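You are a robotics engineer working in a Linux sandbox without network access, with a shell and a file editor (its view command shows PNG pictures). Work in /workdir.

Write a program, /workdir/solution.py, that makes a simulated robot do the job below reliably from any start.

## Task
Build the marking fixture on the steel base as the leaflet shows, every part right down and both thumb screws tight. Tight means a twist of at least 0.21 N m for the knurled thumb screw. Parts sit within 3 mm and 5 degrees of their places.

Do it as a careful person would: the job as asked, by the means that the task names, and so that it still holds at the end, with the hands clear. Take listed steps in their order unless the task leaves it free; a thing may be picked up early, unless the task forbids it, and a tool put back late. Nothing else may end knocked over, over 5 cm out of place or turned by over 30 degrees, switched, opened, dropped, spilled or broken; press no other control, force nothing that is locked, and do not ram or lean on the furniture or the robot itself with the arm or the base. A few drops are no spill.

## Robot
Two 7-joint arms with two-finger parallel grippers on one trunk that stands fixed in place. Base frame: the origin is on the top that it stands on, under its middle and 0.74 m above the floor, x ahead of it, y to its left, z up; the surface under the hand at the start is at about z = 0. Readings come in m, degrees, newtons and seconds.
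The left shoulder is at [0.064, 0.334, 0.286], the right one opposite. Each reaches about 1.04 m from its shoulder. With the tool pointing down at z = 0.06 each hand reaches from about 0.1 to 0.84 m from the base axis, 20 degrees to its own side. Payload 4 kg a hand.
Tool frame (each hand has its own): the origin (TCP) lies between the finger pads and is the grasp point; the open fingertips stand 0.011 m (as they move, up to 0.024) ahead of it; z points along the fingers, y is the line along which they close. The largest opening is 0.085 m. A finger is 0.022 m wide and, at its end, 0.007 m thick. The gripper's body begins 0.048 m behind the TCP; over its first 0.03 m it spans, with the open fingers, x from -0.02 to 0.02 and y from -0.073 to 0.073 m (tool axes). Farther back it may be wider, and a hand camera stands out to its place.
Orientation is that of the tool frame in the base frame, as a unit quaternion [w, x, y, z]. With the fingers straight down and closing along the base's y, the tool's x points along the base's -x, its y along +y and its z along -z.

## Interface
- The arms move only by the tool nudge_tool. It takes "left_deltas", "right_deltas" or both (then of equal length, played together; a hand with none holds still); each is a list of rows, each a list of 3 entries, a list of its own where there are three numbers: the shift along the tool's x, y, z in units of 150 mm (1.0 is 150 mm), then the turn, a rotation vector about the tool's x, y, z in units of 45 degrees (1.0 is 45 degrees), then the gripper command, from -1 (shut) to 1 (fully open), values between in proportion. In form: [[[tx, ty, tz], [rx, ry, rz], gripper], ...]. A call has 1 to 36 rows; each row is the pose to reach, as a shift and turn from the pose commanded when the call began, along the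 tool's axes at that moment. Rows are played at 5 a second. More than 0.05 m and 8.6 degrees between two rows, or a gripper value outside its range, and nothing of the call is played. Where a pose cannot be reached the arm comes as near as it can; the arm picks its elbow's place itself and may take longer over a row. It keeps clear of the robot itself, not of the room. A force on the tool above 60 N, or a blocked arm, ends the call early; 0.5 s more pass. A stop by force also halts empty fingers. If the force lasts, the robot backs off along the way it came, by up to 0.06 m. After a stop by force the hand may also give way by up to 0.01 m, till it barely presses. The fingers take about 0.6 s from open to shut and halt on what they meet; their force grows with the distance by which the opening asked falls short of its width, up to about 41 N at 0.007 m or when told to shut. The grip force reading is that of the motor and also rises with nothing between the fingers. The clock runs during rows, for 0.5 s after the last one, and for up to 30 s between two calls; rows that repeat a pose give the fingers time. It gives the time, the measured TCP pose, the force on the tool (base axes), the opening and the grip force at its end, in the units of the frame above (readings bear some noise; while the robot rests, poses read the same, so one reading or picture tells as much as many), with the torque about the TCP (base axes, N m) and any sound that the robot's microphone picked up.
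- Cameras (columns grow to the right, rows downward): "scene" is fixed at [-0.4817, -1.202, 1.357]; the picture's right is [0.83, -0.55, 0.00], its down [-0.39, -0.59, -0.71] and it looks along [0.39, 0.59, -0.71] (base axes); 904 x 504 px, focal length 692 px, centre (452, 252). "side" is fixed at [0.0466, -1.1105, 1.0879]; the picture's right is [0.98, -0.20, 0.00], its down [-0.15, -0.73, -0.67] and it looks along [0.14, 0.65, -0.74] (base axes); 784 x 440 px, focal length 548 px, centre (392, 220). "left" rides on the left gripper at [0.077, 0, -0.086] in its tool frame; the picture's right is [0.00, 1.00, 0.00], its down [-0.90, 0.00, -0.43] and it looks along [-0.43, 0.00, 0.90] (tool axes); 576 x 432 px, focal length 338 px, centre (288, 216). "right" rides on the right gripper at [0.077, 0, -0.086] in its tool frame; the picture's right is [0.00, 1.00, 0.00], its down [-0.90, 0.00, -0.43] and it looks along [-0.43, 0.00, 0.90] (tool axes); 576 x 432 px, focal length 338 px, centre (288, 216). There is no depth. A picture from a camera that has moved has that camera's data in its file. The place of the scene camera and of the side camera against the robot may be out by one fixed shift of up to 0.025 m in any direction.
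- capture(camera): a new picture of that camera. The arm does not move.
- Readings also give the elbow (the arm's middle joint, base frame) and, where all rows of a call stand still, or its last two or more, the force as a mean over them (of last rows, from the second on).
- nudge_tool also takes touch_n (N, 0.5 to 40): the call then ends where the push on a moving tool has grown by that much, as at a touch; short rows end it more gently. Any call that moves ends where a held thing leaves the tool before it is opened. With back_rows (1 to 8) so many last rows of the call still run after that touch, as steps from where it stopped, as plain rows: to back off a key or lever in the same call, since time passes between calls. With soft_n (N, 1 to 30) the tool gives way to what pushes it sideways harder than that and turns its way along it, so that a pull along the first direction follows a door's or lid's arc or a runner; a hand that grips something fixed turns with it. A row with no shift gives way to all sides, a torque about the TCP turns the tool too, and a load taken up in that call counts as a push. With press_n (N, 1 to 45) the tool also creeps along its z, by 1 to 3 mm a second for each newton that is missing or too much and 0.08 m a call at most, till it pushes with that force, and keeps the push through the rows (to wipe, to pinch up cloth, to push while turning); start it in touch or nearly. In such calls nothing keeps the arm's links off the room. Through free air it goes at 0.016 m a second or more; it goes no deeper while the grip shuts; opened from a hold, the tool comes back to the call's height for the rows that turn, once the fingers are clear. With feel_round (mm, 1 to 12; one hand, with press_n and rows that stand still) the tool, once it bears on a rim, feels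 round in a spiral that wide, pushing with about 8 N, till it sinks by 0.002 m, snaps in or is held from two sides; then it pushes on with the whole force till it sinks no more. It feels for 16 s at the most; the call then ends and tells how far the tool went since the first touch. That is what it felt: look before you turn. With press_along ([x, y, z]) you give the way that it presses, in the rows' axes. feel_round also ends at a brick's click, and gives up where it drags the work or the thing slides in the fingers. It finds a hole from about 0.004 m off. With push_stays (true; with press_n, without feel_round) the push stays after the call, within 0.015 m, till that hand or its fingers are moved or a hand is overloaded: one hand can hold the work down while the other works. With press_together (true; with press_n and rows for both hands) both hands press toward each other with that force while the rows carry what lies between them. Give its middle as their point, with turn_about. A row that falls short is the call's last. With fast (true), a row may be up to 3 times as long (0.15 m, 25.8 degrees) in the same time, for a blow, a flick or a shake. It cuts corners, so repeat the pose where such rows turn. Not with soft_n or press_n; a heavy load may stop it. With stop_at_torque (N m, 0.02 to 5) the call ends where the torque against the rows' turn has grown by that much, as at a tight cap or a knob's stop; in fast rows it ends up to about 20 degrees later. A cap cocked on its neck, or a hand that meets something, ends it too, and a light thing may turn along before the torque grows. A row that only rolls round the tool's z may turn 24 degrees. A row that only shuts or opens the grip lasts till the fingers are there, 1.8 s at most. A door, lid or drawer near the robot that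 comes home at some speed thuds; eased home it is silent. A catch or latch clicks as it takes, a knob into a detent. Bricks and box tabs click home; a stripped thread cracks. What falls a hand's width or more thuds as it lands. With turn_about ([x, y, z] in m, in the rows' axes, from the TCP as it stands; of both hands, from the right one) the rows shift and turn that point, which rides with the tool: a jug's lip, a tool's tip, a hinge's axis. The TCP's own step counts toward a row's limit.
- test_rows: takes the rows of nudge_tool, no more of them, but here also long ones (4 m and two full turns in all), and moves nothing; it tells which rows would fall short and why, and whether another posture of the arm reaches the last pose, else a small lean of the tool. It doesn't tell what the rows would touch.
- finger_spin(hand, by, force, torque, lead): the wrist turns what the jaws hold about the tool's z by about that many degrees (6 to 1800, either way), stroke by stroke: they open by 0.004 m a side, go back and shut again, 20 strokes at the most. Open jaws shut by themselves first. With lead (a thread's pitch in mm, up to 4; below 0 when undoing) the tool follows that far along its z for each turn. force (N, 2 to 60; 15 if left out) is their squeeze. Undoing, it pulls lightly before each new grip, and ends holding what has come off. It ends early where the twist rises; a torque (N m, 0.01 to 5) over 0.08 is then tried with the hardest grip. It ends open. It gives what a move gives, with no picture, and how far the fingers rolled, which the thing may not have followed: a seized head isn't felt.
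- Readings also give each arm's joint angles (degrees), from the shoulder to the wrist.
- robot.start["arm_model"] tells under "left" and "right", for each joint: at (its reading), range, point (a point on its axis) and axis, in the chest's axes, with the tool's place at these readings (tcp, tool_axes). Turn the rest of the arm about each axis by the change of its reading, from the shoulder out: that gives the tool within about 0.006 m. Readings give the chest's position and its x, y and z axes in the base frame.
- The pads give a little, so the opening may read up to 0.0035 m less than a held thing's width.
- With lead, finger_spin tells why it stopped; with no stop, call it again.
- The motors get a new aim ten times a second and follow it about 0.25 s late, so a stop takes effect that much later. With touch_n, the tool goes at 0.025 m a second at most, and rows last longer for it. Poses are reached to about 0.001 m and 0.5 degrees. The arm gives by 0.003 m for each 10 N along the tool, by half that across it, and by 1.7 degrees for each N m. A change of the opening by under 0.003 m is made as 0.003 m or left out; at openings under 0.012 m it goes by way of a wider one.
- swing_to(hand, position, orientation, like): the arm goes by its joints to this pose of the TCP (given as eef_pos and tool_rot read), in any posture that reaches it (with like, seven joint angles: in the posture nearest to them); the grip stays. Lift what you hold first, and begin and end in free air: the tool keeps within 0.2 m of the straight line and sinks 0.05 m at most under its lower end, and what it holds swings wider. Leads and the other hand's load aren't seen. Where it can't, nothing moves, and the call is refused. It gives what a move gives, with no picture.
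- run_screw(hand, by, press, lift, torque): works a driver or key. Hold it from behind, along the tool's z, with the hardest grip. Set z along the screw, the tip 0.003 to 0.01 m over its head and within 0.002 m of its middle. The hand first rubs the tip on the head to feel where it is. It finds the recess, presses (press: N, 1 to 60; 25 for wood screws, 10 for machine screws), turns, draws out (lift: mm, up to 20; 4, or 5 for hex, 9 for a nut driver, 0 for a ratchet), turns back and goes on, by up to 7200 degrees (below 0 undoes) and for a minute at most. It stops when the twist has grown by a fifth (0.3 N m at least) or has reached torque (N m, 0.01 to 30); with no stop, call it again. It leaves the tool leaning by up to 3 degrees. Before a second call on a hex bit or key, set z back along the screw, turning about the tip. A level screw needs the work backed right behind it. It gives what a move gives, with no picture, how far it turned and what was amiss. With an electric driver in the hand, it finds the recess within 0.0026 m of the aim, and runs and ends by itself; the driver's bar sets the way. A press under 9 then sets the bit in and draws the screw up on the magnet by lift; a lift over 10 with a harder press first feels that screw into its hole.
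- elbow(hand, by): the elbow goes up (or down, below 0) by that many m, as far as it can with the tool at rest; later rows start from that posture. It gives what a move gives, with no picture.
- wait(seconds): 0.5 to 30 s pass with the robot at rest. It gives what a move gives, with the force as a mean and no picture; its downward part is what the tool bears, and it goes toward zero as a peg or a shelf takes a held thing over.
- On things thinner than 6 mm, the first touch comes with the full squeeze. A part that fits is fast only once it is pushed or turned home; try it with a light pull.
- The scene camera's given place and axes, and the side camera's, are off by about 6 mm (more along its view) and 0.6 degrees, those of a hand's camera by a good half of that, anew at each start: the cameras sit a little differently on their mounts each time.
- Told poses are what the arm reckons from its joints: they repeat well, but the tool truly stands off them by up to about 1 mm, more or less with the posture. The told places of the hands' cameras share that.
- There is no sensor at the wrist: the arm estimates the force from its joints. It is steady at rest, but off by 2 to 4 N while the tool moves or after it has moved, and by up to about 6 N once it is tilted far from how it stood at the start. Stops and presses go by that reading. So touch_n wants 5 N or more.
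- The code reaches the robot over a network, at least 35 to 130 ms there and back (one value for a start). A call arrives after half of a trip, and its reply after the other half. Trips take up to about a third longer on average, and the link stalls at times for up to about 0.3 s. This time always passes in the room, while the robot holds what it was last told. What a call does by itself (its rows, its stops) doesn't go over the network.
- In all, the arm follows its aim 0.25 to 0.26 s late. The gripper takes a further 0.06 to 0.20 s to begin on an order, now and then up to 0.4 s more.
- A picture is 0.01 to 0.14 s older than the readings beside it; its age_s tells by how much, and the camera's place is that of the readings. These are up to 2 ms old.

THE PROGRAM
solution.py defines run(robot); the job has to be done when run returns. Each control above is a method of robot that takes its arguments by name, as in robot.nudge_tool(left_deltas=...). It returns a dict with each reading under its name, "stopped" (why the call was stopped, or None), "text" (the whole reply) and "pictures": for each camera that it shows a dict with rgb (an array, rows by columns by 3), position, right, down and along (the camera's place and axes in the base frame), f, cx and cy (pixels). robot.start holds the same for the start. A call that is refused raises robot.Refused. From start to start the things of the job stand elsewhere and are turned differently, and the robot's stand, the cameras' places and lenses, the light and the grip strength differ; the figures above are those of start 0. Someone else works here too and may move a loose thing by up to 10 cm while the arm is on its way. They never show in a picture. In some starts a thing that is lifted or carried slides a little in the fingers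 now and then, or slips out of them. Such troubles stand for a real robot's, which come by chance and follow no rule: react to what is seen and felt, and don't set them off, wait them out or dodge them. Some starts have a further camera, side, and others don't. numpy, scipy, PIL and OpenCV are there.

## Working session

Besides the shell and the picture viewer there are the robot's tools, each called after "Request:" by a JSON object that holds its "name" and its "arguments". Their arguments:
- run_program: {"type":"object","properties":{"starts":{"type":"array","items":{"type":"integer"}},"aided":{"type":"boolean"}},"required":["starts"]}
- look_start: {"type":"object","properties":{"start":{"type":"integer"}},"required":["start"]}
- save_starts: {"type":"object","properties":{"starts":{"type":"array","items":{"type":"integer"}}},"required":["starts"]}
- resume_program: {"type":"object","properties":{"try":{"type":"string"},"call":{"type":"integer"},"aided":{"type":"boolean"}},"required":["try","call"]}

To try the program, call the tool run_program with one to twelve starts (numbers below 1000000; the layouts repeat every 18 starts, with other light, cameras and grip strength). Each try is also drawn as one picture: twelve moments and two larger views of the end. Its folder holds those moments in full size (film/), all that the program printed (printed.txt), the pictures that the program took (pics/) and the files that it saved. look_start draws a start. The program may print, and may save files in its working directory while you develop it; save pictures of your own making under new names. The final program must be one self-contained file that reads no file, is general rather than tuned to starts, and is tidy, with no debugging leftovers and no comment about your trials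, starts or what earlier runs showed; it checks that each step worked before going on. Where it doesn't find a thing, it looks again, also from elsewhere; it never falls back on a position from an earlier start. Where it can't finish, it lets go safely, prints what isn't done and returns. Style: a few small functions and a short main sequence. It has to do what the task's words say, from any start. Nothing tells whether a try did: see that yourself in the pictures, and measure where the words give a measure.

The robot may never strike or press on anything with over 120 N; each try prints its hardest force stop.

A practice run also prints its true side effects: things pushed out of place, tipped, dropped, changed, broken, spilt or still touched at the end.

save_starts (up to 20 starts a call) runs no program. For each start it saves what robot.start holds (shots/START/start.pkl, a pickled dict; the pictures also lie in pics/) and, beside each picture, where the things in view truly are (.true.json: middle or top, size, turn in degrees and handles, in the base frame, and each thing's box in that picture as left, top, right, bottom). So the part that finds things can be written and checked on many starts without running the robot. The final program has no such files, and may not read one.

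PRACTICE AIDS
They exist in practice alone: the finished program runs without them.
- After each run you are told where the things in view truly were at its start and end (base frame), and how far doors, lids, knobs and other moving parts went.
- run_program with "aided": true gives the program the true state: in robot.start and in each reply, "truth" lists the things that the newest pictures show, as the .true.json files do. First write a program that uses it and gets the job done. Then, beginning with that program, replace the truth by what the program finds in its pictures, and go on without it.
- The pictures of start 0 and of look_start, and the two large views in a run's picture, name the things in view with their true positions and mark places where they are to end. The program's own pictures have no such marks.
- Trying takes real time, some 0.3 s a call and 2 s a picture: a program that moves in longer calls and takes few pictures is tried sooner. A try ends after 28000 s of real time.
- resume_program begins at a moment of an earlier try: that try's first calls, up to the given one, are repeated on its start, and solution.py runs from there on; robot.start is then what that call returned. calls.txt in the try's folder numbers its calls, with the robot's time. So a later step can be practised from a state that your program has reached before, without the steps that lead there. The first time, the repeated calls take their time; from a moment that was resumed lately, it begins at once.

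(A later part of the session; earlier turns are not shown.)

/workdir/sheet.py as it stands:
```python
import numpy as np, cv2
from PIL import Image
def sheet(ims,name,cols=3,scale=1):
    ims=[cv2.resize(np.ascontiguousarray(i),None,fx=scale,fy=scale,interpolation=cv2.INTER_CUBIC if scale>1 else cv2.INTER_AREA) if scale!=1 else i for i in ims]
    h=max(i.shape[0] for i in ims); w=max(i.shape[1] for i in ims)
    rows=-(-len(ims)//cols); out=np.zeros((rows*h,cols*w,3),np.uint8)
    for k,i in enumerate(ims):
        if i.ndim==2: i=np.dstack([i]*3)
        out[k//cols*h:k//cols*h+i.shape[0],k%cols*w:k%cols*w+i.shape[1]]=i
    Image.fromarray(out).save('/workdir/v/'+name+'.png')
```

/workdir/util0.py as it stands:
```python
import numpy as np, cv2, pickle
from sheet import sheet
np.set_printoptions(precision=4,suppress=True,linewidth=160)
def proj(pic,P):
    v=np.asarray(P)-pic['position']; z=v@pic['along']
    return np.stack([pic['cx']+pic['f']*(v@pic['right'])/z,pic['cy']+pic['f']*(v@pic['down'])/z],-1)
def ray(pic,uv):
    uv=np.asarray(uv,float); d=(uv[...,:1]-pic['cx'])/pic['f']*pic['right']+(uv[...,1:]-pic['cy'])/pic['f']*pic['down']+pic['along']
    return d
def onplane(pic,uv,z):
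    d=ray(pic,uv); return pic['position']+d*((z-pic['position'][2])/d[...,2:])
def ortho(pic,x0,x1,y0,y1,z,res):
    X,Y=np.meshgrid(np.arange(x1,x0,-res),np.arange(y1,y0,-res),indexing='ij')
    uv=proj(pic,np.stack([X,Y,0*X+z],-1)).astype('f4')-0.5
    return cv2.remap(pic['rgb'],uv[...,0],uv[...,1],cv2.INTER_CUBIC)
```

Request:
{"name": "run_program", "arguments": {"starts": [1,2,3,4,5,6,7,9], "aided": true}}

```text
start 1: the program ran to its end; ended at 64 s after 43 calls; force stops 0; side effects: none; picture: runs/009_start1/film.png
truly, at the start (base frame, m): blue nest plate middle [0.387, 0.286, 0.017], turned -7.0 degrees; dowel pin middle [0.371, 0.003, 0.015], turned -62.0 degrees; grooved post middle [0.457, -0.28, 0.046], turned -90.0 degrees; dowel pin middle [0.212, -0.336, 0.015], turned 106.0 degrees; grooved post middle [0.457, -0.34, 0.046], turned 90.0 degrees; round spigot middle [0.647, 0.35, 0.011], turned -97.0 degrees; brass stop pin middle [0.424, 0.116, 0.019], turned 39.0 degrees; round spigot middle [0.345, 0.566, 0.011], turned -120.0 degrees; brass stop pin middle [0.461, 0.08, 0.019], turned 128.0 degrees; round spigot middle [0.192, 0.41, 0.011], turned -142.0 degrees; brass stop pin middle [0.43, 0.359, 0.019], turned -79.0 degrees; orange beam shield middle [0.291, -0.186, 0.049], turned -88.0 degrees; knurled thumb screw middle [0.534, -0.357, 0.014], turned -155.0 degrees; knurled thumb screw middle [0.281, -0.44, 0.014], turned 145.0 degrees; shield rest middle [0.291, -0.186, 0.01], turned -88.0 degrees; fixture leaflet middle [0.624, -0.02, 0.133], turned -83.0 degrees
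truly, at the end (base frame, m): blue nest plate middle [0.387, 0.286, 0.017], turned -7.0 degrees; dowel pin middle [0.371, 0.003, 0.015], turned -62.0 degrees; grooved post middle [0.457, -0.28, 0.046], turned -90.0 degrees; dowel pin middle [0.212, -0.336, 0.015], turned 106.0 degrees; grooved post middle [0.457, -0.34, 0.046], turned 90.0 degrees; round spigot middle [0.647, 0.35, 0.011], turned -97.0 degrees; brass stop pin middle [0.424, 0.116, 0.019], turned 39.0 degrees; round spigot middle [0.345, 0.566, 0.011], turned -120.0 degrees; brass stop pin middle [0.461, 0.08, 0.019], turned 128.0 degrees; round spigot middle [0.192, 0.41, 0.011], turned -142.0 degrees; brass stop pin middle [0.43, 0.359, 0.019], turned -79.0 degrees; orange beam shield middle [0.291, -0.186, 0.049], turned -88.0 degrees; knurled thumb screw middle [0.534, -0.357, 0.014], turned -155.0 degrees; knurled thumb screw middle [0.281, -0.44, 0.014], turned 145.0 degrees; screw block middle [0.377, -0.31, 0.008], turned -90.0 degrees; plate rest middle [0.387, 0.286, 0.006], turned -97.0 degrees

start 2: the program ran to its end; ended at 58 s after 42 calls; force stops 0; side effects: none; picture: runs/009_start2/film.png
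truly, at the start (base frame, m): blue nest plate middle [0.355, 0.194, 0.017], turned 1.0 degrees; dowel pin middle [0.158, -0.426, 0.015], turned -147.0 degrees; grooved post middle [0.447, -0.38, 0.046], turned -88.0 degrees; dowel pin middle [0.564, -0.376, 0.015], turned 50.0 degrees; grooved post middle [0.45, -0.439, 0.046], turned 92.0 degrees; round spigot middle [0.433, 0.485, 0.011], turned -94.0 degrees; brass stop pin middle [0.565, 0.336, 0.019], turned -91.0 degrees; round spigot middle [0.105, 0.179, 0.011], turned 86.0 degrees; brass stop pin middle [0.491, 0.133, 0.019], turned -96.0 degrees; round spigot middle [0.192, 0.44, 0.011], turned 61.0 degrees; brass stop pin middle [0.097, 0.081, 0.019], turned -141.0 degrees; orange beam shield middle [0.359, -0.288, 0.049], turned -79.0 degrees; knurled thumb screw middle [0.244, -0.42, 0.014], turned 66.0 degrees; knurled thumb screw middle [0.264, -0.538, 0.014], turned 107.0 degrees; fixture leaflet middle [0.62, -0.118, 0.133], turned -83.0 degrees; spigot block middle [0.377, 0.328, 0.008], turned -90.0 degrees
truly, at the end (base frame, m): blue nest plate middle [0.355, 0.194, 0.017], turned 1.0 degrees; dowel pin middle [0.158, -0.426, 0.015], turned -147.0 degrees; grooved post middle [0.447, -0.38, 0.046], turned -88.0 degrees; dowel pin middle [0.564, -0.376, 0.015], turned 50.0 degrees; grooved post middle [0.45, -0.439, 0.046], turned 92.0 degrees; round spigot middle [0.433, 0.485, 0.011], turned -94.0 degrees; brass stop pin middle [0.565, 0.336, 0.019], turned -91.0 degrees; round spigot middle [0.105, 0.179, 0.011], turned 86.0 degrees; brass stop pin middle [0.491, 0.133, 0.019], turned -96.0 degrees; round spigot middle [0.192, 0.44, 0.011], turned 61.0 degrees; brass stop pin middle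 [0.097, 0.081, 0.019], turned -141.0 degrees; orange beam shield middle [0.359, -0.288, 0.049], turned -79.0 degrees; knurled thumb screw middle [0.244, -0.42, 0.014], turned 66.0 degrees; knurled thumb screw middle [0.264, -0.538, 0.014], turned 107.0 degrees; spigot block middle [0.377, 0.328, 0.008], turned -90.0 degrees; screw block middle [0.369, -0.413, 0.008], turned -88.0 degrees

start 3: the program ran to its end; ended at 64 s after 43 calls; force stops 0; side effects: none; picture: runs/009_start3/film.png
truly, at the start (base frame, m): blue nest plate middle [0.379, 0.252, 0.017], turned 1.0 degrees; dowel pin middle [0.423, -0.116, 0.015], turned 51.0 degrees; grooved post middle [0.393, -0.375, 0.046], turned -95.0 degrees; dowel pin middle [0.417, -0.197, 0.015], turned -95.0 degrees; grooved post middle [0.388, -0.435, 0.046], turned 85.0 degrees; round spigot middle [0.183, 0.477, 0.011], turned -123.0 degrees; brass stop pin middle [0.41, 0.082, 0.019], turned -139.0 degrees; round spigot middle [0.573, 0.361, 0.011], turned 173.0 degrees; brass stop pin middle [0.12, 0.16, 0.019], turned -77.0 degrees; round spigot middle [0.309, 0.513, 0.011], turned -95.0 degrees; brass stop pin middle [0.092, 0.41, 0.019], turned 145.0 degrees; orange beam shield middle [0.283, -0.234, 0.049], turned -108.0 degrees; knurled thumb screw middle [0.313, -0.368, 0.024], turned -95.0 degrees; knurled thumb screw middle [0.475, -0.356, 0.014], turned 68.0 degrees; fixture leaflet middle [0.622, -0.081, 0.133], turned -93.0 degrees; plate rest middle [0.379, 0.252, 0.006], turned -89.0 degrees
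truly, at the end (base frame, m): blue nest plate middle [0.379, 0.252, 0.017], turned 1.0 degrees; dowel pin middle [0.423, -0.116, 0.015], turned 51.0 degrees; grooved post middle [0.393, -0.375, 0.046], turned -95.0 degrees; dowel pin middle [0.417, -0.197, 0.015], turned -95.0 degrees; grooved post middle [0.388, -0.435, 0.046], turned 85.0 degrees; round spigot middle [0.183, 0.477, 0.011], turned -123.0 degrees; brass stop pin middle [0.41, 0.082, 0.019], turned -139.0 degrees; round spigot middle [0.573, 0.361, 0.011], turned 173.0 degrees; brass stop pin middle [0.12, 0.16, 0.019], turned -77.0 degrees; round spigot middle [0.309, 0.513, 0.011], turned -95.0 degrees; brass stop pin middle [0.092, 0.41, 0.019], turned 145.0 degrees; orange beam shield middle [0.283, -0.234, 0.049], turned -108.0 degrees; knurled thumb screw middle [0.313, -0.368, 0.024], turned -95.0 degrees; knurled thumb screw middle [0.475, -0.356, 0.014], turned 68.0 degrees; screw block middle [0.31, -0.398, 0.008], turned -95.0 degrees; spigot block middle [0.377, 0.377, 0.008], turned -90.0 degrees

start 4: the program ran to its end; ended at 58 s after 42 calls; force stops 0; side effects: none; picture: runs/009_start4/film.png
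truly, at the start (base frame, m): blue nest plate middle [0.376, 0.185, 0.017], turned 1.0 degrees; dowel pin middle [0.554, -0.177, 0.015], turned 77.0 degrees; grooved post middle [0.461, -0.376, 0.046], turned -96.0 degrees; dowel pin middle [0.214, -0.415, 0.015], turned 57.0 degrees; grooved post middle [0.456, -0.436, 0.046], turned 84.0 degrees; round spigot middle [0.551, 0.375, 0.011], turned -74.0 degrees; brass stop pin middle [0.29, 0.46, 0.019], turned 88.0 degrees; round spigot middle [0.617, 0.236, 0.011], turned 90.0 degrees; brass stop pin middle [0.444, -0.146, 0.019], turned 46.0 degrees; round spigot middle [0.551, -0.054, 0.011], turned 32.0 degrees; brass stop pin middle [0.307, 0.406, 0.019], turned 168.0 degrees; orange beam shield middle [0.416, -0.274, 0.049], turned -84.0 degrees; knurled thumb screw middle [0.382, -0.368, 0.024], turned -96.0 degrees; knurled thumb screw middle [0.402, -0.522, 0.014], turned 3.0 degrees; plate rest middle [0.376, 0.185, 0.006], turned -89.0 degrees; spigot block middle [0.377, 0.327, 0.008], turned -90.0 degrees
truly, at the end (base frame, m): blue nest plate middle [0.376, 0.185, 0.017], turned 1.0 degrees; dowel pin middle [0.554, -0.177, 0.015], turned 77.0 degrees; grooved post middle [0.461, -0.376, 0.046], turned -96.0 degrees; dowel pin middle [0.214, -0.415, 0.015], turned 57.0 degrees; grooved post middle [0.456, -0.436, 0.046], turned 84.0 degrees; round spigot middle [0.551, 0.375, 0.011], turned -74.0 degrees; brass stop pin middle [0.29, 0.46, 0.019], turned 88.0 degrees; round spigot middle [0.617, 0.236, 0.011], turned 90.0 degrees; brass stop pin middle [0.444, -0.146, 0.019], turned 46.0 degrees; round spigot middle [0.551, -0.054, 0.011], turned 32.0 degrees; brass stop pin middle [0.307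, 0.406, 0.019], turned 168.0 degrees; orange beam shield middle [0.416, -0.274, 0.049], turned -84.0 degrees; knurled thumb screw middle [0.382, -0.368, 0.024], turned -96.0 degrees; knurled thumb screw middle [0.402, -0.522, 0.014], turned 3.0 degrees; spigot block middle [0.377, 0.327, 0.008], turned -90.0 degrees; screw block middle [0.379, -0.398, 0.008], turned -96.0 degrees

start 5: the program ran to its end; ended at 65 s after 43 calls; force stops 0; side effects: none; picture: runs/009_start5/film.png
truly, at the start (base frame, m): blue nest plate middle [0.382, 0.222, 0.017], turned -1.0 degrees; dowel pin middle [0.536, -0.257, 0.015], turned 16.0 degrees; grooved post middle [0.457, -0.33, 0.046], turned -90.0 degrees; dowel pin middle [0.151, -0.286, 0.015], turned -106.0 degrees; grooved post middle [0.457, -0.39, 0.046], turned 90.0 degrees; round spigot middle [0.12, 0.225, 0.011], turned 28.0 degrees; brass stop pin middle [0.445, 0.127, 0.019], turned 104.0 degrees; round spigot middle [0.577, 0.298, 0.011], turned -90.0 degrees; brass stop pin middle [0.338, 0.287, 0.019], turned -79.0 degrees; round spigot middle [0.173, 0.359, 0.011], turned 139.0 degrees; brass stop pin middle [0.481, 0.13, 0.019], turned 69.0 degrees; orange beam shield middle [0.362, -0.216, 0.049], turned -72.0 degrees; knurled thumb screw middle [0.598, -0.343, 0.014], turned 64.0 degrees; knurled thumb screw middle [0.337, -0.503, 0.014], turned 91.0 degrees; plate rest middle [0.382, 0.222, 0.006], turned -91.0 degrees; spigot block middle [0.377, 0.377, 0.008], turned -90.0 degrees
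truly, at the end (base frame, m): blue nest plate middle [0.382, 0.222, 0.017], turned -1.0 degrees; dowel pin middle [0.536, -0.257, 0.015], turned 16.0 degrees; grooved post middle [0.457, -0.33, 0.046], turned -90.0 degrees; dowel pin middle [0.151, -0.286, 0.015], turned -106.0 degrees; grooved post middle [0.457, -0.39, 0.046], turned 90.0 degrees; round spigot middle [0.12, 0.225, 0.011], turned 28.0 degrees; brass stop pin middle [0.445, 0.127, 0.019], turned 104.0 degrees; round spigot middle [0.577, 0.298, 0.011], turned -90.0 degrees; brass stop pin middle [0.338, 0.287, 0.019], turned -79.0 degrees; round spigot middle [0.173, 0.359, 0.011], turned 139.0 degrees; brass stop pin middle [0.481, 0.13, 0.019], turned 69.0 degrees; orange beam shield middle [0.362, -0.216, 0.049], turned -72.0 degrees; knurled thumb screw middle [0.598, -0.343, 0.014], turned 64.0 degrees; knurled thumb screw middle [0.337, -0.503, 0.014], turned 91.0 degrees; screw block middle [0.377, -0.36, 0.008], turned -90.0 degrees; spigot block middle [0.377, 0.377, 0.008], turned -90.0 degrees

start 6: the program ran to its end; ended at 55 s after 42 calls; force stops 0; side effects: none; picture: runs/009_start6/film.png
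truly, at the start (base frame, m): blue nest plate middle [0.291, 0.2, 0.017], turned -4.0 degrees; dowel pin middle [0.171, -0.176, 0.015], turned -167.0 degrees; grooved post middle [0.457, -0.38, 0.046], turned -90.0 degrees; dowel pin middle [0.242, -0.356, 0.015], turned -89.0 degrees; grooved post middle [0.457, -0.44, 0.046], turned 90.0 degrees; round spigot middle [0.175, 0.373, 0.011], turned 52.0 degrees; brass stop pin middle [0.534, 0.079, 0.019], turned -143.0 degrees; round spigot middle [0.517, 0.38, 0.017], turned -115.0 degrees; brass stop pin middle [0.447, 0.453, 0.019], turned 107.0 degrees; round spigot middle [0.261, 0.368, 0.011], turned -60.0 degrees; brass stop pin middle [0.449, -0.041, 0.019], turned -151.0 degrees; orange beam shield middle [0.382, -0.279, 0.049], turned -91.0 degrees; knurled thumb screw middle [0.401, -0.349, 0.018], turned 89.0 degrees; knurled thumb screw middle [0.555, -0.477, 0.014], turned 85.0 degrees; fixture leaflet middle [0.636, -0.164, 0.133], turned -87.0 degrees; shield rest middle [0.382, -0.279, 0.01], turned -91.0 degrees
truly, at the end (base frame, m): blue nest plate middle [0.291, 0.2, 0.017], turned -4.0 degrees; dowel pin middle [0.171, -0.176, 0.015], turned -167.0 degrees; grooved post middle [0.457, -0.38, 0.046], turned -90.0 degrees; dowel pin middle [0.242, -0.356, 0.015], turned -89.0 degrees; grooved post middle [0.457, -0.44, 0.046], turned 90.0 degrees; round spigot middle [0.175, 0.373, 0.011], turned 52.0 degrees; brass stop pin middle [0.534, 0.079, 0.019], turned -143.0 degrees; round spigot middle [0.517, 0.38, 0.017], turned -115.0 degrees; brass stop pin middle [0.447, 0.453, 0.019], turned 107.0 degrees; round spigot middle [0.261, 0.368, 0.011], turned -60.0 degrees; brass stop pin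 middle [0.449, -0.041, 0.019], turned -151.0 degrees; orange beam shield middle [0.382, -0.279, 0.049], turned -91.0 degrees; knurled thumb screw middle [0.401, -0.349, 0.018], turned 89.0 degrees; knurled thumb screw middle [0.555, -0.477, 0.014], turned 85.0 degrees; screw block middle [0.377, -0.41, 0.008], turned -90.0 degrees; spigot block middle [0.437, 0.355, 0.008], turned -90.0 degrees

start 7: the program ran to its end; ended at 54 s after 42 calls; force stops 0; side effects: none; picture: runs/009_start7/film.png
truly, at the start (base frame, m): blue nest plate middle [0.405, 0.07, 0.017], turned -2.0 degrees; dowel pin middle [0.454, -0.402, 0.015], turned -147.0 degrees; grooved post middle [0.385, -0.464, 0.046], turned -85.0 degrees; dowel pin middle [0.396, -0.61, 0.015], turned -48.0 degrees; grooved post middle [0.39, -0.524, 0.046], turned 95.0 degrees; round spigot middle [0.092, 0.216, 0.011], turned 136.0 degrees; brass stop pin middle [0.106, 0.01, 0.019], turned 178.0 degrees; round spigot middle [0.462, -0.102, 0.011], turned -134.0 degrees; brass stop pin middle [0.431, 0.136, 0.019], turned -65.0 degrees; round spigot middle [0.322, 0.35, 0.011], turned -20.0 degrees; brass stop pin middle [0.403, -0.047, 0.019], turned -115.0 degrees; orange beam shield middle [0.303, -0.384, 0.049], turned -96.0 degrees; knurled thumb screw middle [0.473, -0.538, 0.014], turned 50.0 degrees; knurled thumb screw middle [0.568, -0.521, 0.014], turned 20.0 degrees; plate rest middle [0.405, 0.07, 0.006], turned -92.0 degrees; screw block middle [0.307, -0.501, 0.008], turned -85.0 degrees
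truly, at the end (base frame, m): blue nest plate middle [0.405, 0.07, 0.017], turned -2.0 degrees; dowel pin middle [0.454, -0.402, 0.015], turned -147.0 degrees; grooved post middle [0.385, -0.464, 0.046], turned -85.0 degrees; dowel pin middle [0.396, -0.61, 0.015], turned -48.0 degrees; grooved post middle [0.39, -0.524, 0.046], turned 95.0 degrees; round spigot middle [0.092, 0.216, 0.011], turned 136.0 degrees; brass stop pin middle [0.106, 0.01, 0.019], turned 178.0 degrees; round spigot middle [0.462, -0.102, 0.011], turned -134.0 degrees; brass stop pin middle [0.431, 0.136, 0.019], turned -65.0 degrees; round spigot middle [0.322, 0.35, 0.011], turned -20.0 degrees; brass stop pin middle [0.403, -0.047, 0.019], turned -115.0 degrees; orange beam shield middle [0.303, -0.384, 0.049], turned -96.0 degrees; knurled thumb screw middle [0.473, -0.538, 0.014], turned 50.0 degrees; knurled thumb screw middle [0.568, -0.521, 0.014], turned 20.0 degrees; shield rest middle [0.303, -0.384, 0.01], turned -96.0 degrees; spigot block middle [0.377, 0.227, 0.008], turned -90.0 degrees

start 9: the program ran to its end; ended at 59 s after 42 calls; force stops 0; side effects: none; picture: runs/009_start9/film.png
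truly, at the start (base frame, m): blue nest plate middle [0.43, 0.192, 0.017], turned 7.0 degrees; dowel pin middle [0.574, -0.35, 0.015], turned 94.0 degrees; grooved post middle [0.434, -0.417, 0.046], turned -100.0 degrees; dowel pin middle [0.467, -0.066, 0.015], turned 164.0 degrees; grooved post middle [0.424, -0.476, 0.046], turned 80.0 degrees; round spigot middle [0.176, 0.276, 0.011], turned -65.0 degrees; brass stop pin middle [0.38, 0.463, 0.019], turned -57.0 degrees; round spigot middle [0.268, 0.437, 0.011], turned -178.0 degrees; brass stop pin middle [0.52, 0.291, 0.019], turned -151.0 degrees; round spigot middle [0.521, 0.453, 0.011], turned -65.0 degrees; brass stop pin middle [0.649, 0.314, 0.019], turned -14.0 degrees; orange beam shield middle [0.293, -0.281, 0.049], turned -90.0 degrees; knurled thumb screw middle [0.356, -0.403, 0.024], turned -100.0 degrees; knurled thumb screw middle [0.319, -0.491, 0.018], turned -78.0 degrees; spigot block middle [0.377, 0.327, 0.008], turned -90.0 degrees; plate rest middle [0.43, 0.192, 0.006], turned -83.0 degrees
truly, at the end (base frame, m): blue nest plate middle [0.43, 0.192, 0.017], turned 7.0 degrees; dowel pin middle [0.574, -0.35, 0.015], turned 94.0 degrees; grooved post middle [0.434, -0.417, 0.046], turned -100.0 degrees; dowel pin middle [0.467, -0.066, 0.015], turned 164.0 degrees; grooved post middle [0.424, -0.476, 0.046], turned 80.0 degrees; round spigot middle [0.176, 0.276, 0.011], turned -65.0 degrees; brass stop pin middle [0.38, 0.463, 0.019], turned -57.0 degrees; round spigot middle [0.268, 0.437, 0.011], turned -178.0 degrees; brass stop pin middle [0.52, 0.291, 0.019], turned -151.0 degrees; round spigot middle [0.521, 0.453, 0.011], turned -65.0 degrees; brass stop pin middle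 [0.649, 0.314, 0.019], turned -14.0 degrees; orange beam shield middle [0.293, -0.281, 0.049], turned -90.0 degrees; knurled thumb screw middle [0.356, -0.403, 0.024], turned -100.0 degrees; knurled thumb screw middle [0.319, -0.491, 0.018], turned -78.0 degrees; spigot block middle [0.377, 0.327, 0.008], turned -90.0 degrees; screw block middle [0.35, -0.432, 0.008], turned -100.0 degrees
```

Request:
{"name": "run_program", "arguments": {"starts": [10,11,12,13,14,15,16,17], "aided": true}}

```text
start 10: the program ran to its end; ended at 56 s after 42 calls; force stops 0; side effects: none; picture: runs/010_start10/film.png
truly, at the start (base frame, m): blue nest plate middle [0.36, 0.195, 0.017], turned 0.0 degrees; dowel pin middle [0.273, -0.348, 0.015], turned -20.0 degrees; grooved post middle [0.377, -0.415, 0.046], turned -75.0 degrees; dowel pin middle [0.183, -0.191, 0.015], turned 7.0 degrees; grooved post middle [0.392, -0.473, 0.046], turned 105.0 degrees; round spigot middle [0.366, 0.399, 0.013], turned 163.0 degrees; brass stop pin middle [0.376, 0.11, 0.019], turned 155.0 degrees; round spigot middle [0.091, 0.227, 0.011], turned 127.0 degrees; brass stop pin middle [0.462, -0.07, 0.019], turned -73.0 degrees; round spigot middle [0.519, 0.085, 0.011], turned -19.0 degrees; brass stop pin middle [0.488, -0.035, 0.019], turned -69.0 degrees; orange beam shield middle [0.382, -0.267, 0.049], turned -79.0 degrees; knurled thumb screw middle [0.557, -0.358, 0.014], turned -101.0 degrees; knurled thumb screw middle [0.487, -0.431, 0.014], turned 132.0 degrees; shield rest middle [0.382, -0.267, 0.01], turned -79.0 degrees; plate rest middle [0.36, 0.195, 0.006], turned -90.0 degrees
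truly, at the end (base frame, m): blue nest plate middle [0.36, 0.195, 0.017], turned 0.0 degrees; dowel pin middle [0.273, -0.348, 0.015], turned -20.0 degrees; grooved post middle [0.377, -0.415, 0.046], turned -75.0 degrees; dowel pin middle [0.183, -0.191, 0.015], turned 7.0 degrees; grooved post middle [0.392, -0.473, 0.046], turned 105.0 degrees; round spigot middle [0.366, 0.399, 0.013], turned 163.0 degrees; brass stop pin middle [0.376, 0.11, 0.019], turned 155.0 degrees; round spigot middle [0.091, 0.227, 0.011], turned 127.0 degrees; brass stop pin middle [0.462, -0.07, 0.019], turned -73.0 degrees; round spigot middle [0.519, 0.085, 0.011], turned -19.0 degrees; brass stop pin middle [0.488, -0.035, 0.019], turned -69.0 degrees; orange beam shield middle [0.382, -0.267, 0.049], turned -79.0 degrees; knurled thumb screw middle [0.557, -0.358, 0.014], turned -101.0 degrees; knurled thumb screw middle [0.487, -0.431, 0.014], turned 132.0 degrees; spigot block middle [0.377, 0.327, 0.008], turned -90.0 degrees; shield rest middle [0.382, -0.267, 0.01], turned -79.0 degrees

start 11: the program ran to its end; ended at 54 s after 42 calls; force stops 0; side effects: none; picture: runs/010_start11/film.png
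truly, at the start (base frame, m): blue nest plate middle [0.338, 0.167, 0.017], turned 2.0 degrees; dowel pin middle [0.142, -0.341, 0.015], turned -116.0 degrees; grooved post middle [0.404, -0.479, 0.046], turned -109.0 degrees; dowel pin middle [0.431, -0.251, 0.015], turned 126.0 degrees; grooved post middle [0.384, -0.536, 0.046], turned 71.0 degrees; round spigot middle [0.04, 0.199, 0.011], turned -144.0 degrees; brass stop pin middle [0.102, 0.26, 0.019], turned -59.0 degrees; round spigot middle [0.561, 0.252, 0.011], turned -158.0 degrees; brass stop pin middle [0.362, 0.349, 0.019], turned 167.0 degrees; round spigot middle [0.375, 0.03, 0.011], turned -168.0 degrees; brass stop pin middle [0.35, 0.407, 0.019], turned -114.0 degrees; orange beam shield middle [0.301, -0.333, 0.049], turned -92.0 degrees; knurled thumb screw middle [0.471, -0.336, 0.014], turned 167.0 degrees; knurled thumb screw middle [0.486, -0.469, 0.014], turned 170.0 degrees; fixture leaflet middle [0.618, -0.157, 0.133], turned -92.0 degrees; plate rest middle [0.338, 0.167, 0.006], turned -88.0 degrees
truly, at the end (base frame, m): blue nest plate middle [0.338, 0.167, 0.017], turned 2.0 degrees; dowel pin middle [0.142, -0.341, 0.015], turned -116.0 degrees; grooved post middle [0.404, -0.479, 0.046], turned -109.0 degrees; dowel pin middle [0.431, -0.251, 0.015], turned 126.0 degrees; grooved post middle [0.384, -0.536, 0.046], turned 71.0 degrees; round spigot middle [0.04, 0.199, 0.011], turned -144.0 degrees; brass stop pin middle [0.102, 0.26, 0.019], turned -59.0 degrees; round spigot middle [0.561, 0.252, 0.011], turned -158.0 degrees; brass stop pin middle [0.362, 0.349, 0.019], turned 167.0 degrees; round spigot middle [0.375, 0.03, 0.011], turned -168.0 degrees; brass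 stop pin middle [0.35, 0.407, 0.019], turned -114.0 degrees; orange beam shield middle [0.301, -0.333, 0.049], turned -92.0 degrees; knurled thumb screw middle [0.471, -0.336, 0.014], turned 167.0 degrees; knurled thumb screw middle [0.486, -0.469, 0.014], turned 170.0 degrees; shield rest middle [0.301, -0.333, 0.01], turned -92.0 degrees; spigot block middle [0.327, 0.277, 0.008], turned -90.0 degrees

start 12: the program ran to its end; ended at 58 s after 42 calls; force stops 0; side effects: none; picture: runs/010_start12/film.png
truly, at the start (base frame, m): blue nest plate middle [0.401, 0.192, 0.017], turned 2.0 degrees; dowel pin middle [0.442, -0.209, 0.015], turned 1.0 degrees; grooved post middle [0.352, -0.394, 0.046], turned -84.0 degrees; dowel pin middle [0.158, -0.123, 0.015], turned -83.0 degrees; grooved post middle [0.359, -0.454, 0.046], turned 96.0 degrees; round spigot middle [0.312, 0.392, 0.012], turned 147.0 degrees; brass stop pin middle [0.134, 0.076, 0.019], turned -71.0 degrees; round spigot middle [0.164, 0.384, 0.011], turned -47.0 degrees; brass stop pin middle [0.578, 0.35, 0.019], turned -51.0 degrees; round spigot middle [0.395, 0.474, 0.011], turned -159.0 degrees; brass stop pin middle [0.46, 0.039, 0.019], turned 47.0 degrees; orange beam shield middle [0.265, -0.286, 0.049], turned -80.0 degrees; knurled thumb screw middle [0.478, -0.428, 0.014], turned 99.0 degrees; knurled thumb screw middle [0.545, -0.449, 0.014], turned 150.0 degrees; spigot block middle [0.379, 0.317, 0.008], turned -91.0 degrees; plate rest middle [0.401, 0.192, 0.006], turned -88.0 degrees
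truly, at the end (base frame, m): blue nest plate middle [0.401, 0.192, 0.017], turned 2.0 degrees; dowel pin middle [0.442, -0.209, 0.015], turned 1.0 degrees; grooved post middle [0.352, -0.394, 0.046], turned -84.0 degrees; dowel pin middle [0.158, -0.123, 0.015], turned -83.0 degrees; grooved post middle [0.359, -0.454, 0.046], turned 96.0 degrees; round spigot middle [0.312, 0.392, 0.012], turned 147.0 degrees; brass stop pin middle [0.134, 0.076, 0.019], turned -71.0 degrees; round spigot middle [0.164, 0.384, 0.011], turned -47.0 degrees; round spigot middle [0.395, 0.474, 0.011], turned -159.0 degrees; orange beam shield middle [0.265, -0.286, 0.049], turned -80.0 degrees; knurled thumb screw middle [0.478, -0.428, 0.014], turned 99.0 degrees; knurled thumb screw middle [0.545, -0.449, 0.014], turned 150.0 degrees; spigot block middle [0.379, 0.317, 0.008], turned -91.0 degrees; shield rest middle [0.265, -0.286, 0.01], turned -80.0 degrees; screw block middle [0.276, -0.433, 0.008], turned -84.0 degrees; plate rest middle [0.401, 0.192, 0.006], turned -88.0 degrees

start 13: the program ran to its end; ended at 61 s after 42 calls; force stops 0; side effects: none; picture: runs/010_start13/film.png
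truly, at the start (base frame, m): blue nest plate middle [0.353, 0.345, 0.017], turned 0.0 degrees; dowel pin middle [0.401, -0.37, 0.015], turned 56.0 degrees; grooved post middle [0.473, -0.231, 0.046], turned -95.0 degrees; dowel pin middle [0.207, -0.361, 0.015], turned 142.0 degrees; grooved post middle [0.468, -0.291, 0.046], turned 85.0 degrees; round spigot middle [0.112, 0.515, 0.011], turned 31.0 degrees; brass stop pin middle [0.363, 0.215, 0.019], turned -37.0 degrees; round spigot middle [0.558, 0.447, 0.011], turned -160.0 degrees; brass stop pin middle [0.34, 0.402, 0.019], turned 33.0 degrees; round spigot middle [0.427, 0.182, 0.011], turned 154.0 degrees; brass stop pin middle [0.486, 0.224, 0.019], turned 156.0 degrees; orange beam shield middle [0.355, -0.134, 0.049], turned -83.0 degrees; knurled thumb screw middle [0.073, -0.172, 0.014], turned -68.0 degrees; knurled thumb screw middle [0.235, -0.3, 0.014], turned 121.0 degrees; shield rest middle [0.355, -0.134, 0.01], turned -83.0 degrees; fixture leaflet middle [0.632, 0.051, 0.133], turned -86.0 degrees
truly, at the end (base frame, m): blue nest plate middle [0.353, 0.345, 0.017], turned 0.0 degrees; dowel pin middle [0.401, -0.37, 0.015], turned 56.0 degrees; grooved post middle [0.473, -0.231, 0.046], turned -95.0 degrees; dowel pin middle [0.207, -0.361, 0.015], turned 142.0 degrees; grooved post middle [0.468, -0.291, 0.046], turned 85.0 degrees; round spigot middle [0.112, 0.515, 0.011], turned 31.0 degrees; brass stop pin middle [0.363, 0.215, 0.019], turned -37.0 degrees; round spigot middle [0.558, 0.447, 0.011], turned -160.0 degrees; brass stop pin middle [0.34, 0.402, 0.019], turned 33.0 degrees; round spigot middle [0.427, 0.182, 0.011], turned 154.0 degrees; brass stop pin middle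 [0.486, 0.224, 0.019], turned 156.0 degrees; orange beam shield middle [0.355, -0.134, 0.049], turned -83.0 degrees; knurled thumb screw middle [0.073, -0.172, 0.014], turned -68.0 degrees; knurled thumb screw middle [0.235, -0.3, 0.014], turned 121.0 degrees; plate rest middle [0.353, 0.345, 0.006], turned -90.0 degrees; screw block middle [0.391, -0.254, 0.008], turned -95.0 degrees

start 14: the program ran to its end; ended at 63 s after 42 calls; force stops 0; side effects: none; picture: runs/010_start14/film.png
truly, at the start (base frame, m): blue nest plate middle [0.403, 0.308, 0.017], turned 0.0 degrees; dowel pin middle [0.41, -0.394, 0.015], turned -39.0 degrees; grooved post middle [0.455, -0.274, 0.046], turned -90.0 degrees; dowel pin middle [0.176, -0.167, 0.015], turned -128.0 degrees; grooved post middle [0.455, -0.334, 0.046], turned 90.0 degrees; round spigot middle [0.46, 0.137, 0.011], turned 93.0 degrees; brass stop pin middle [0.235, 0.359, 0.006], turned 117.0 degrees; round spigot middle [0.188, 0.49, 0.011], turned -109.0 degrees; brass stop pin middle [0.547, 0.502, 0.019], turned -123.0 degrees; round spigot middle [0.384, 0.226, 0.011], turned -114.0 degrees; brass stop pin middle [0.642, 0.319, 0.019], turned -46.0 degrees; orange beam shield middle [0.339, -0.193, 0.049], turned -88.0 degrees; knurled thumb screw middle [0.57, -0.351, 0.014], turned 52.0 degrees; knurled thumb screw middle [0.283, -0.42, 0.014], turned 30.0 degrees; plate rest middle [0.403, 0.308, 0.006], turned -90.0 degrees; shield rest middle [0.339, -0.193, 0.01], turned -88.0 degrees
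truly, at the end (base frame, m): blue nest plate middle [0.403, 0.308, 0.017], turned 0.0 degrees; dowel pin middle [0.41, -0.394, 0.015], turned -39.0 degrees; grooved post middle [0.455, -0.274, 0.046], turned -90.0 degrees; dowel pin middle [0.176, -0.167, 0.015], turned -128.0 degrees; grooved post middle [0.455, -0.334, 0.046], turned 90.0 degrees; round spigot middle [0.46, 0.137, 0.011], turned 93.0 degrees; brass stop pin middle [0.235, 0.359, 0.006], turned 117.0 degrees; round spigot middle [0.188, 0.49, 0.011], turned -109.0 degrees; round spigot middle [0.384, 0.226, 0.011], turned -114.0 degrees; orange beam shield middle [0.339, -0.193, 0.049], turned -88.0 degrees; knurled thumb screw middle [0.57, -0.351, 0.014], turned 52.0 degrees; knurled thumb screw middle [0.283, -0.42, 0.014], turned 30.0 degrees; screw block middle [0.375, -0.303, 0.008], turned -90.0 degrees; plate rest middle [0.403, 0.308, 0.006], turned -90.0 degrees; spigot block middle [0.377, 0.428, 0.008], turned -90.0 degrees; shield rest middle [0.339, -0.193, 0.01], turned -88.0 degrees

start 15: the program ran to its end; ended at 55 s after 42 calls; force stops 0; side effects: none; picture: runs/010_start15/film.png
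truly, at the start (base frame, m): blue nest plate middle [0.311, 0.349, 0.017], turned 2.0 degrees; dowel pin middle [0.546, -0.197, 0.015], turned 121.0 degrees; grooved post middle [0.393, -0.221, 0.046], turned -80.0 degrees; dowel pin middle [0.399, 0.042, 0.015], turned 91.0 degrees; grooved post middle [0.403, -0.28, 0.046], turned 100.0 degrees; round spigot middle [0.219, 0.598, 0.011], turned 33.0 degrees; brass stop pin middle [0.464, 0.286, 0.019], turned 173.0 degrees; round spigot middle [0.35, 0.618, 0.011], turned 10.0 degrees; brass stop pin middle [0.502, 0.247, 0.019], turned 94.0 degrees; round spigot middle [0.399, 0.155, 0.011], turned -138.0 degrees; brass stop pin middle [0.535, 0.491, 0.019], turned -44.0 degrees; orange beam shield middle [0.338, -0.14, 0.049], turned -92.0 degrees; knurled thumb screw middle [0.314, -0.235, 0.024], turned -80.0 degrees; knurled thumb screw middle [0.449, -0.393, 0.014], turned 57.0 degrees; spigot block middle [0.327, 0.477, 0.008], turned -90.0 degrees; plate rest middle [0.311, 0.349, 0.006], turned -88.0 degrees
truly, at the end (base frame, m): blue nest plate middle [0.311, 0.349, 0.017], turned 2.0 degrees; dowel pin middle [0.546, -0.197, 0.015], turned 121.0 degrees; grooved post middle [0.393, -0.221, 0.046], turned -80.0 degrees; dowel pin middle [0.399, 0.042, 0.015], turned 91.0 degrees; grooved post middle [0.403, -0.28, 0.046], turned 100.0 degrees; round spigot middle [0.219, 0.598, 0.011], turned 33.0 degrees; brass stop pin middle [0.464, 0.286, 0.019], turned 173.0 degrees; round spigot middle [0.35, 0.618, 0.011], turned 10.0 degrees; brass stop pin middle [0.502, 0.247, 0.019], turned 94.0 degrees; round spigot middle [0.399, 0.155, 0.011], turned -138.0 degrees; brass stop pin middle [0.535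, 0.491, 0.019], turned -44.0 degrees; orange beam shield middle [0.338, -0.14, 0.049], turned -92.0 degrees; knurled thumb screw middle [0.314, -0.235, 0.024], turned -80.0 degrees; knurled thumb screw middle [0.449, -0.393, 0.014], turned 57.0 degrees; plate rest middle [0.311, 0.349, 0.006], turned -88.0 degrees; screw block middle [0.319, -0.264, 0.008], turned -80.0 degrees

start 16: the program ran to its end; ended at 65 s after 43 calls; force stops 0; side effects: none; picture: runs/010_start16/film.png
truly, at the start (base frame, m): blue nest plate middle [0.273, 0.255, 0.017], turned -3.0 degrees; dowel pin middle [0.059, -0.243, 0.015], turned 167.0 degrees; grooved post middle [0.41, -0.333, 0.046], turned -93.0 degrees; dowel pin middle [0.397, -0.447, 0.015], turned -18.0 degrees; grooved post middle [0.407, -0.393, 0.046], turned 87.0 degrees; round spigot middle [0.182, 0.474, 0.011], turned -137.0 degrees; brass stop pin middle [0.248, 0.504, 0.019], turned 7.0 degrees; round spigot middle [0.465, 0.524, 0.011], turned 39.0 degrees; brass stop pin middle [0.39, 0.189, 0.019], turned -148.0 degrees; round spigot middle [0.399, 0.052, 0.011], turned -172.0 degrees; brass stop pin middle [0.42, 0.463, 0.019], turned 144.0 degrees; orange beam shield middle [0.267, -0.226, 0.049], turned -91.0 degrees; knurled thumb screw middle [0.511, -0.4, 0.014], turned -180.0 degrees; knurled thumb screw middle [0.478, -0.482, 0.014], turned -30.0 degrees; fixture leaflet middle [0.595, 0.038, 0.133], turned -88.0 degrees; spigot block middle [0.327, 0.377, 0.008], turned -90.0 degrees
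truly, at the end (base frame, m): blue nest plate middle [0.273, 0.255, 0.017], turned -3.0 degrees; dowel pin middle [0.059, -0.243, 0.015], turned 167.0 degrees; grooved post middle [0.41, -0.333, 0.046], turned -93.0 degrees; dowel pin middle [0.397, -0.447, 0.015], turned -18.0 degrees; grooved post middle [0.407, -0.393, 0.046], turned 87.0 degrees; round spigot middle [0.182, 0.474, 0.011], turned -137.0 degrees; brass stop pin middle [0.248, 0.504, 0.019], turned 7.0 degrees; round spigot middle [0.465, 0.524, 0.011], turned 39.0 degrees; brass stop pin middle [0.39, 0.189, 0.019], turned -148.0 degrees; round spigot middle [0.399, 0.052, 0.011], turned -172.0 degrees; brass stop pin middle [0.42, 0.463, 0.019], turned 144.0 degrees; orange beam shield middle [0.267, -0.226, 0.049], turned -91.0 degrees; knurled thumb screw middle [0.511, -0.4, 0.014], turned -180.0 degrees; knurled thumb screw middle [0.478, -0.482, 0.014], turned -30.0 degrees; screw block middle [0.329, -0.359, 0.008], turned -93.0 degrees; spigot block middle [0.327, 0.377, 0.008], turned -90.0 degrees

start 17: the program ran to its end; ended at 67 s after 42 calls; force stops 0; side effects: none; picture: runs/010_start17/film.png
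truly, at the start (base frame, m): blue nest plate middle [0.398, 0.297, 0.017], turned 5.0 degrees; dowel pin middle [0.218, -0.369, 0.015], turned 79.0 degrees; grooved post middle [0.413, -0.281, 0.046], turned -57.0 degrees; dowel pin middle [0.125, -0.181, 0.015], turned 51.0 degrees; grooved post middle [0.446, -0.331, 0.046], turned 123.0 degrees; round spigot middle [0.207, 0.538, 0.011], turned 134.0 degrees; brass stop pin middle [0.391, 0.203, 0.019], turned 75.0 degrees; round spigot middle [0.59, 0.485, 0.011], turned 157.0 degrees; brass stop pin middle [0.3, 0.514, 0.019], turned 12.0 degrees; round spigot middle [0.18, 0.305, 0.011], turned 38.0 degrees; brass stop pin middle [0.511, 0.448, 0.019], turned -126.0 degrees; orange beam shield middle [0.341, -0.182, 0.049], turned -90.0 degrees; knurled thumb screw middle [0.346, -0.325, 0.024], turned -57.0 degrees; knurled thumb screw middle [0.373, -0.421, 0.017], turned -43.0 degrees; fixture leaflet middle [0.603, -0.037, 0.133], turned -87.0 degrees; shield rest middle [0.341, -0.182, 0.01], turned -90.0 degrees
truly, at the end (base frame, m): blue nest plate middle [0.398, 0.297, 0.017], turned 5.0 degrees; dowel pin middle [0.218, -0.369, 0.015], turned 79.0 degrees; grooved post middle [0.413, -0.281, 0.046], turned -57.0 degrees; dowel pin middle [0.125, -0.181, 0.015], turned 51.0 degrees; grooved post middle [0.446, -0.331, 0.046], turned 123.0 degrees; round spigot middle [0.207, 0.538, 0.011], turned 134.0 degrees; brass stop pin middle [0.391, 0.203, 0.019], turned 75.0 degrees; round spigot middle [0.59, 0.485, 0.011], turned 157.0 degrees; brass stop pin middle [0.3, 0.514, 0.019], turned 12.0 degrees; round spigot middle [0.18, 0.305, 0.011], turned 38.0 degrees; brass stop pin middle [0.511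, 0.448, 0.019], turned -126.0 degrees; orange beam shield middle [0.341, -0.182, 0.049], turned -90.0 degrees; knurled thumb screw middle [0.346, -0.325, 0.024], turned -57.0 degrees; knurled thumb screw middle [0.373, -0.421, 0.017], turned -43.0 degrees; screw block middle [0.363, -0.35, 0.008], turned -57.0 degrees; plate rest middle [0.398, 0.297, 0.006], turned -85.0 degrees
```

```bash
cd /workdir; mkdir -p data; for d in runs/008_* runs/009_* runs/010_*; do s=${d##*start}; cp $d/survey.pkl data/survey$s.pkl; done; ls data | wc -l; du -sh runs; df -h /workdir | tail -1
python3 -c "
from util0 import *
d=pickle.load(open('data/survey11.pkl','rb'))
sheet([v['pic']['rgb'] for v in d['views'][:12]],'a',4,0.8)
"
```

```text
18
488M	runs
/dev/vda        252G  2.3G   79G   3% /
```

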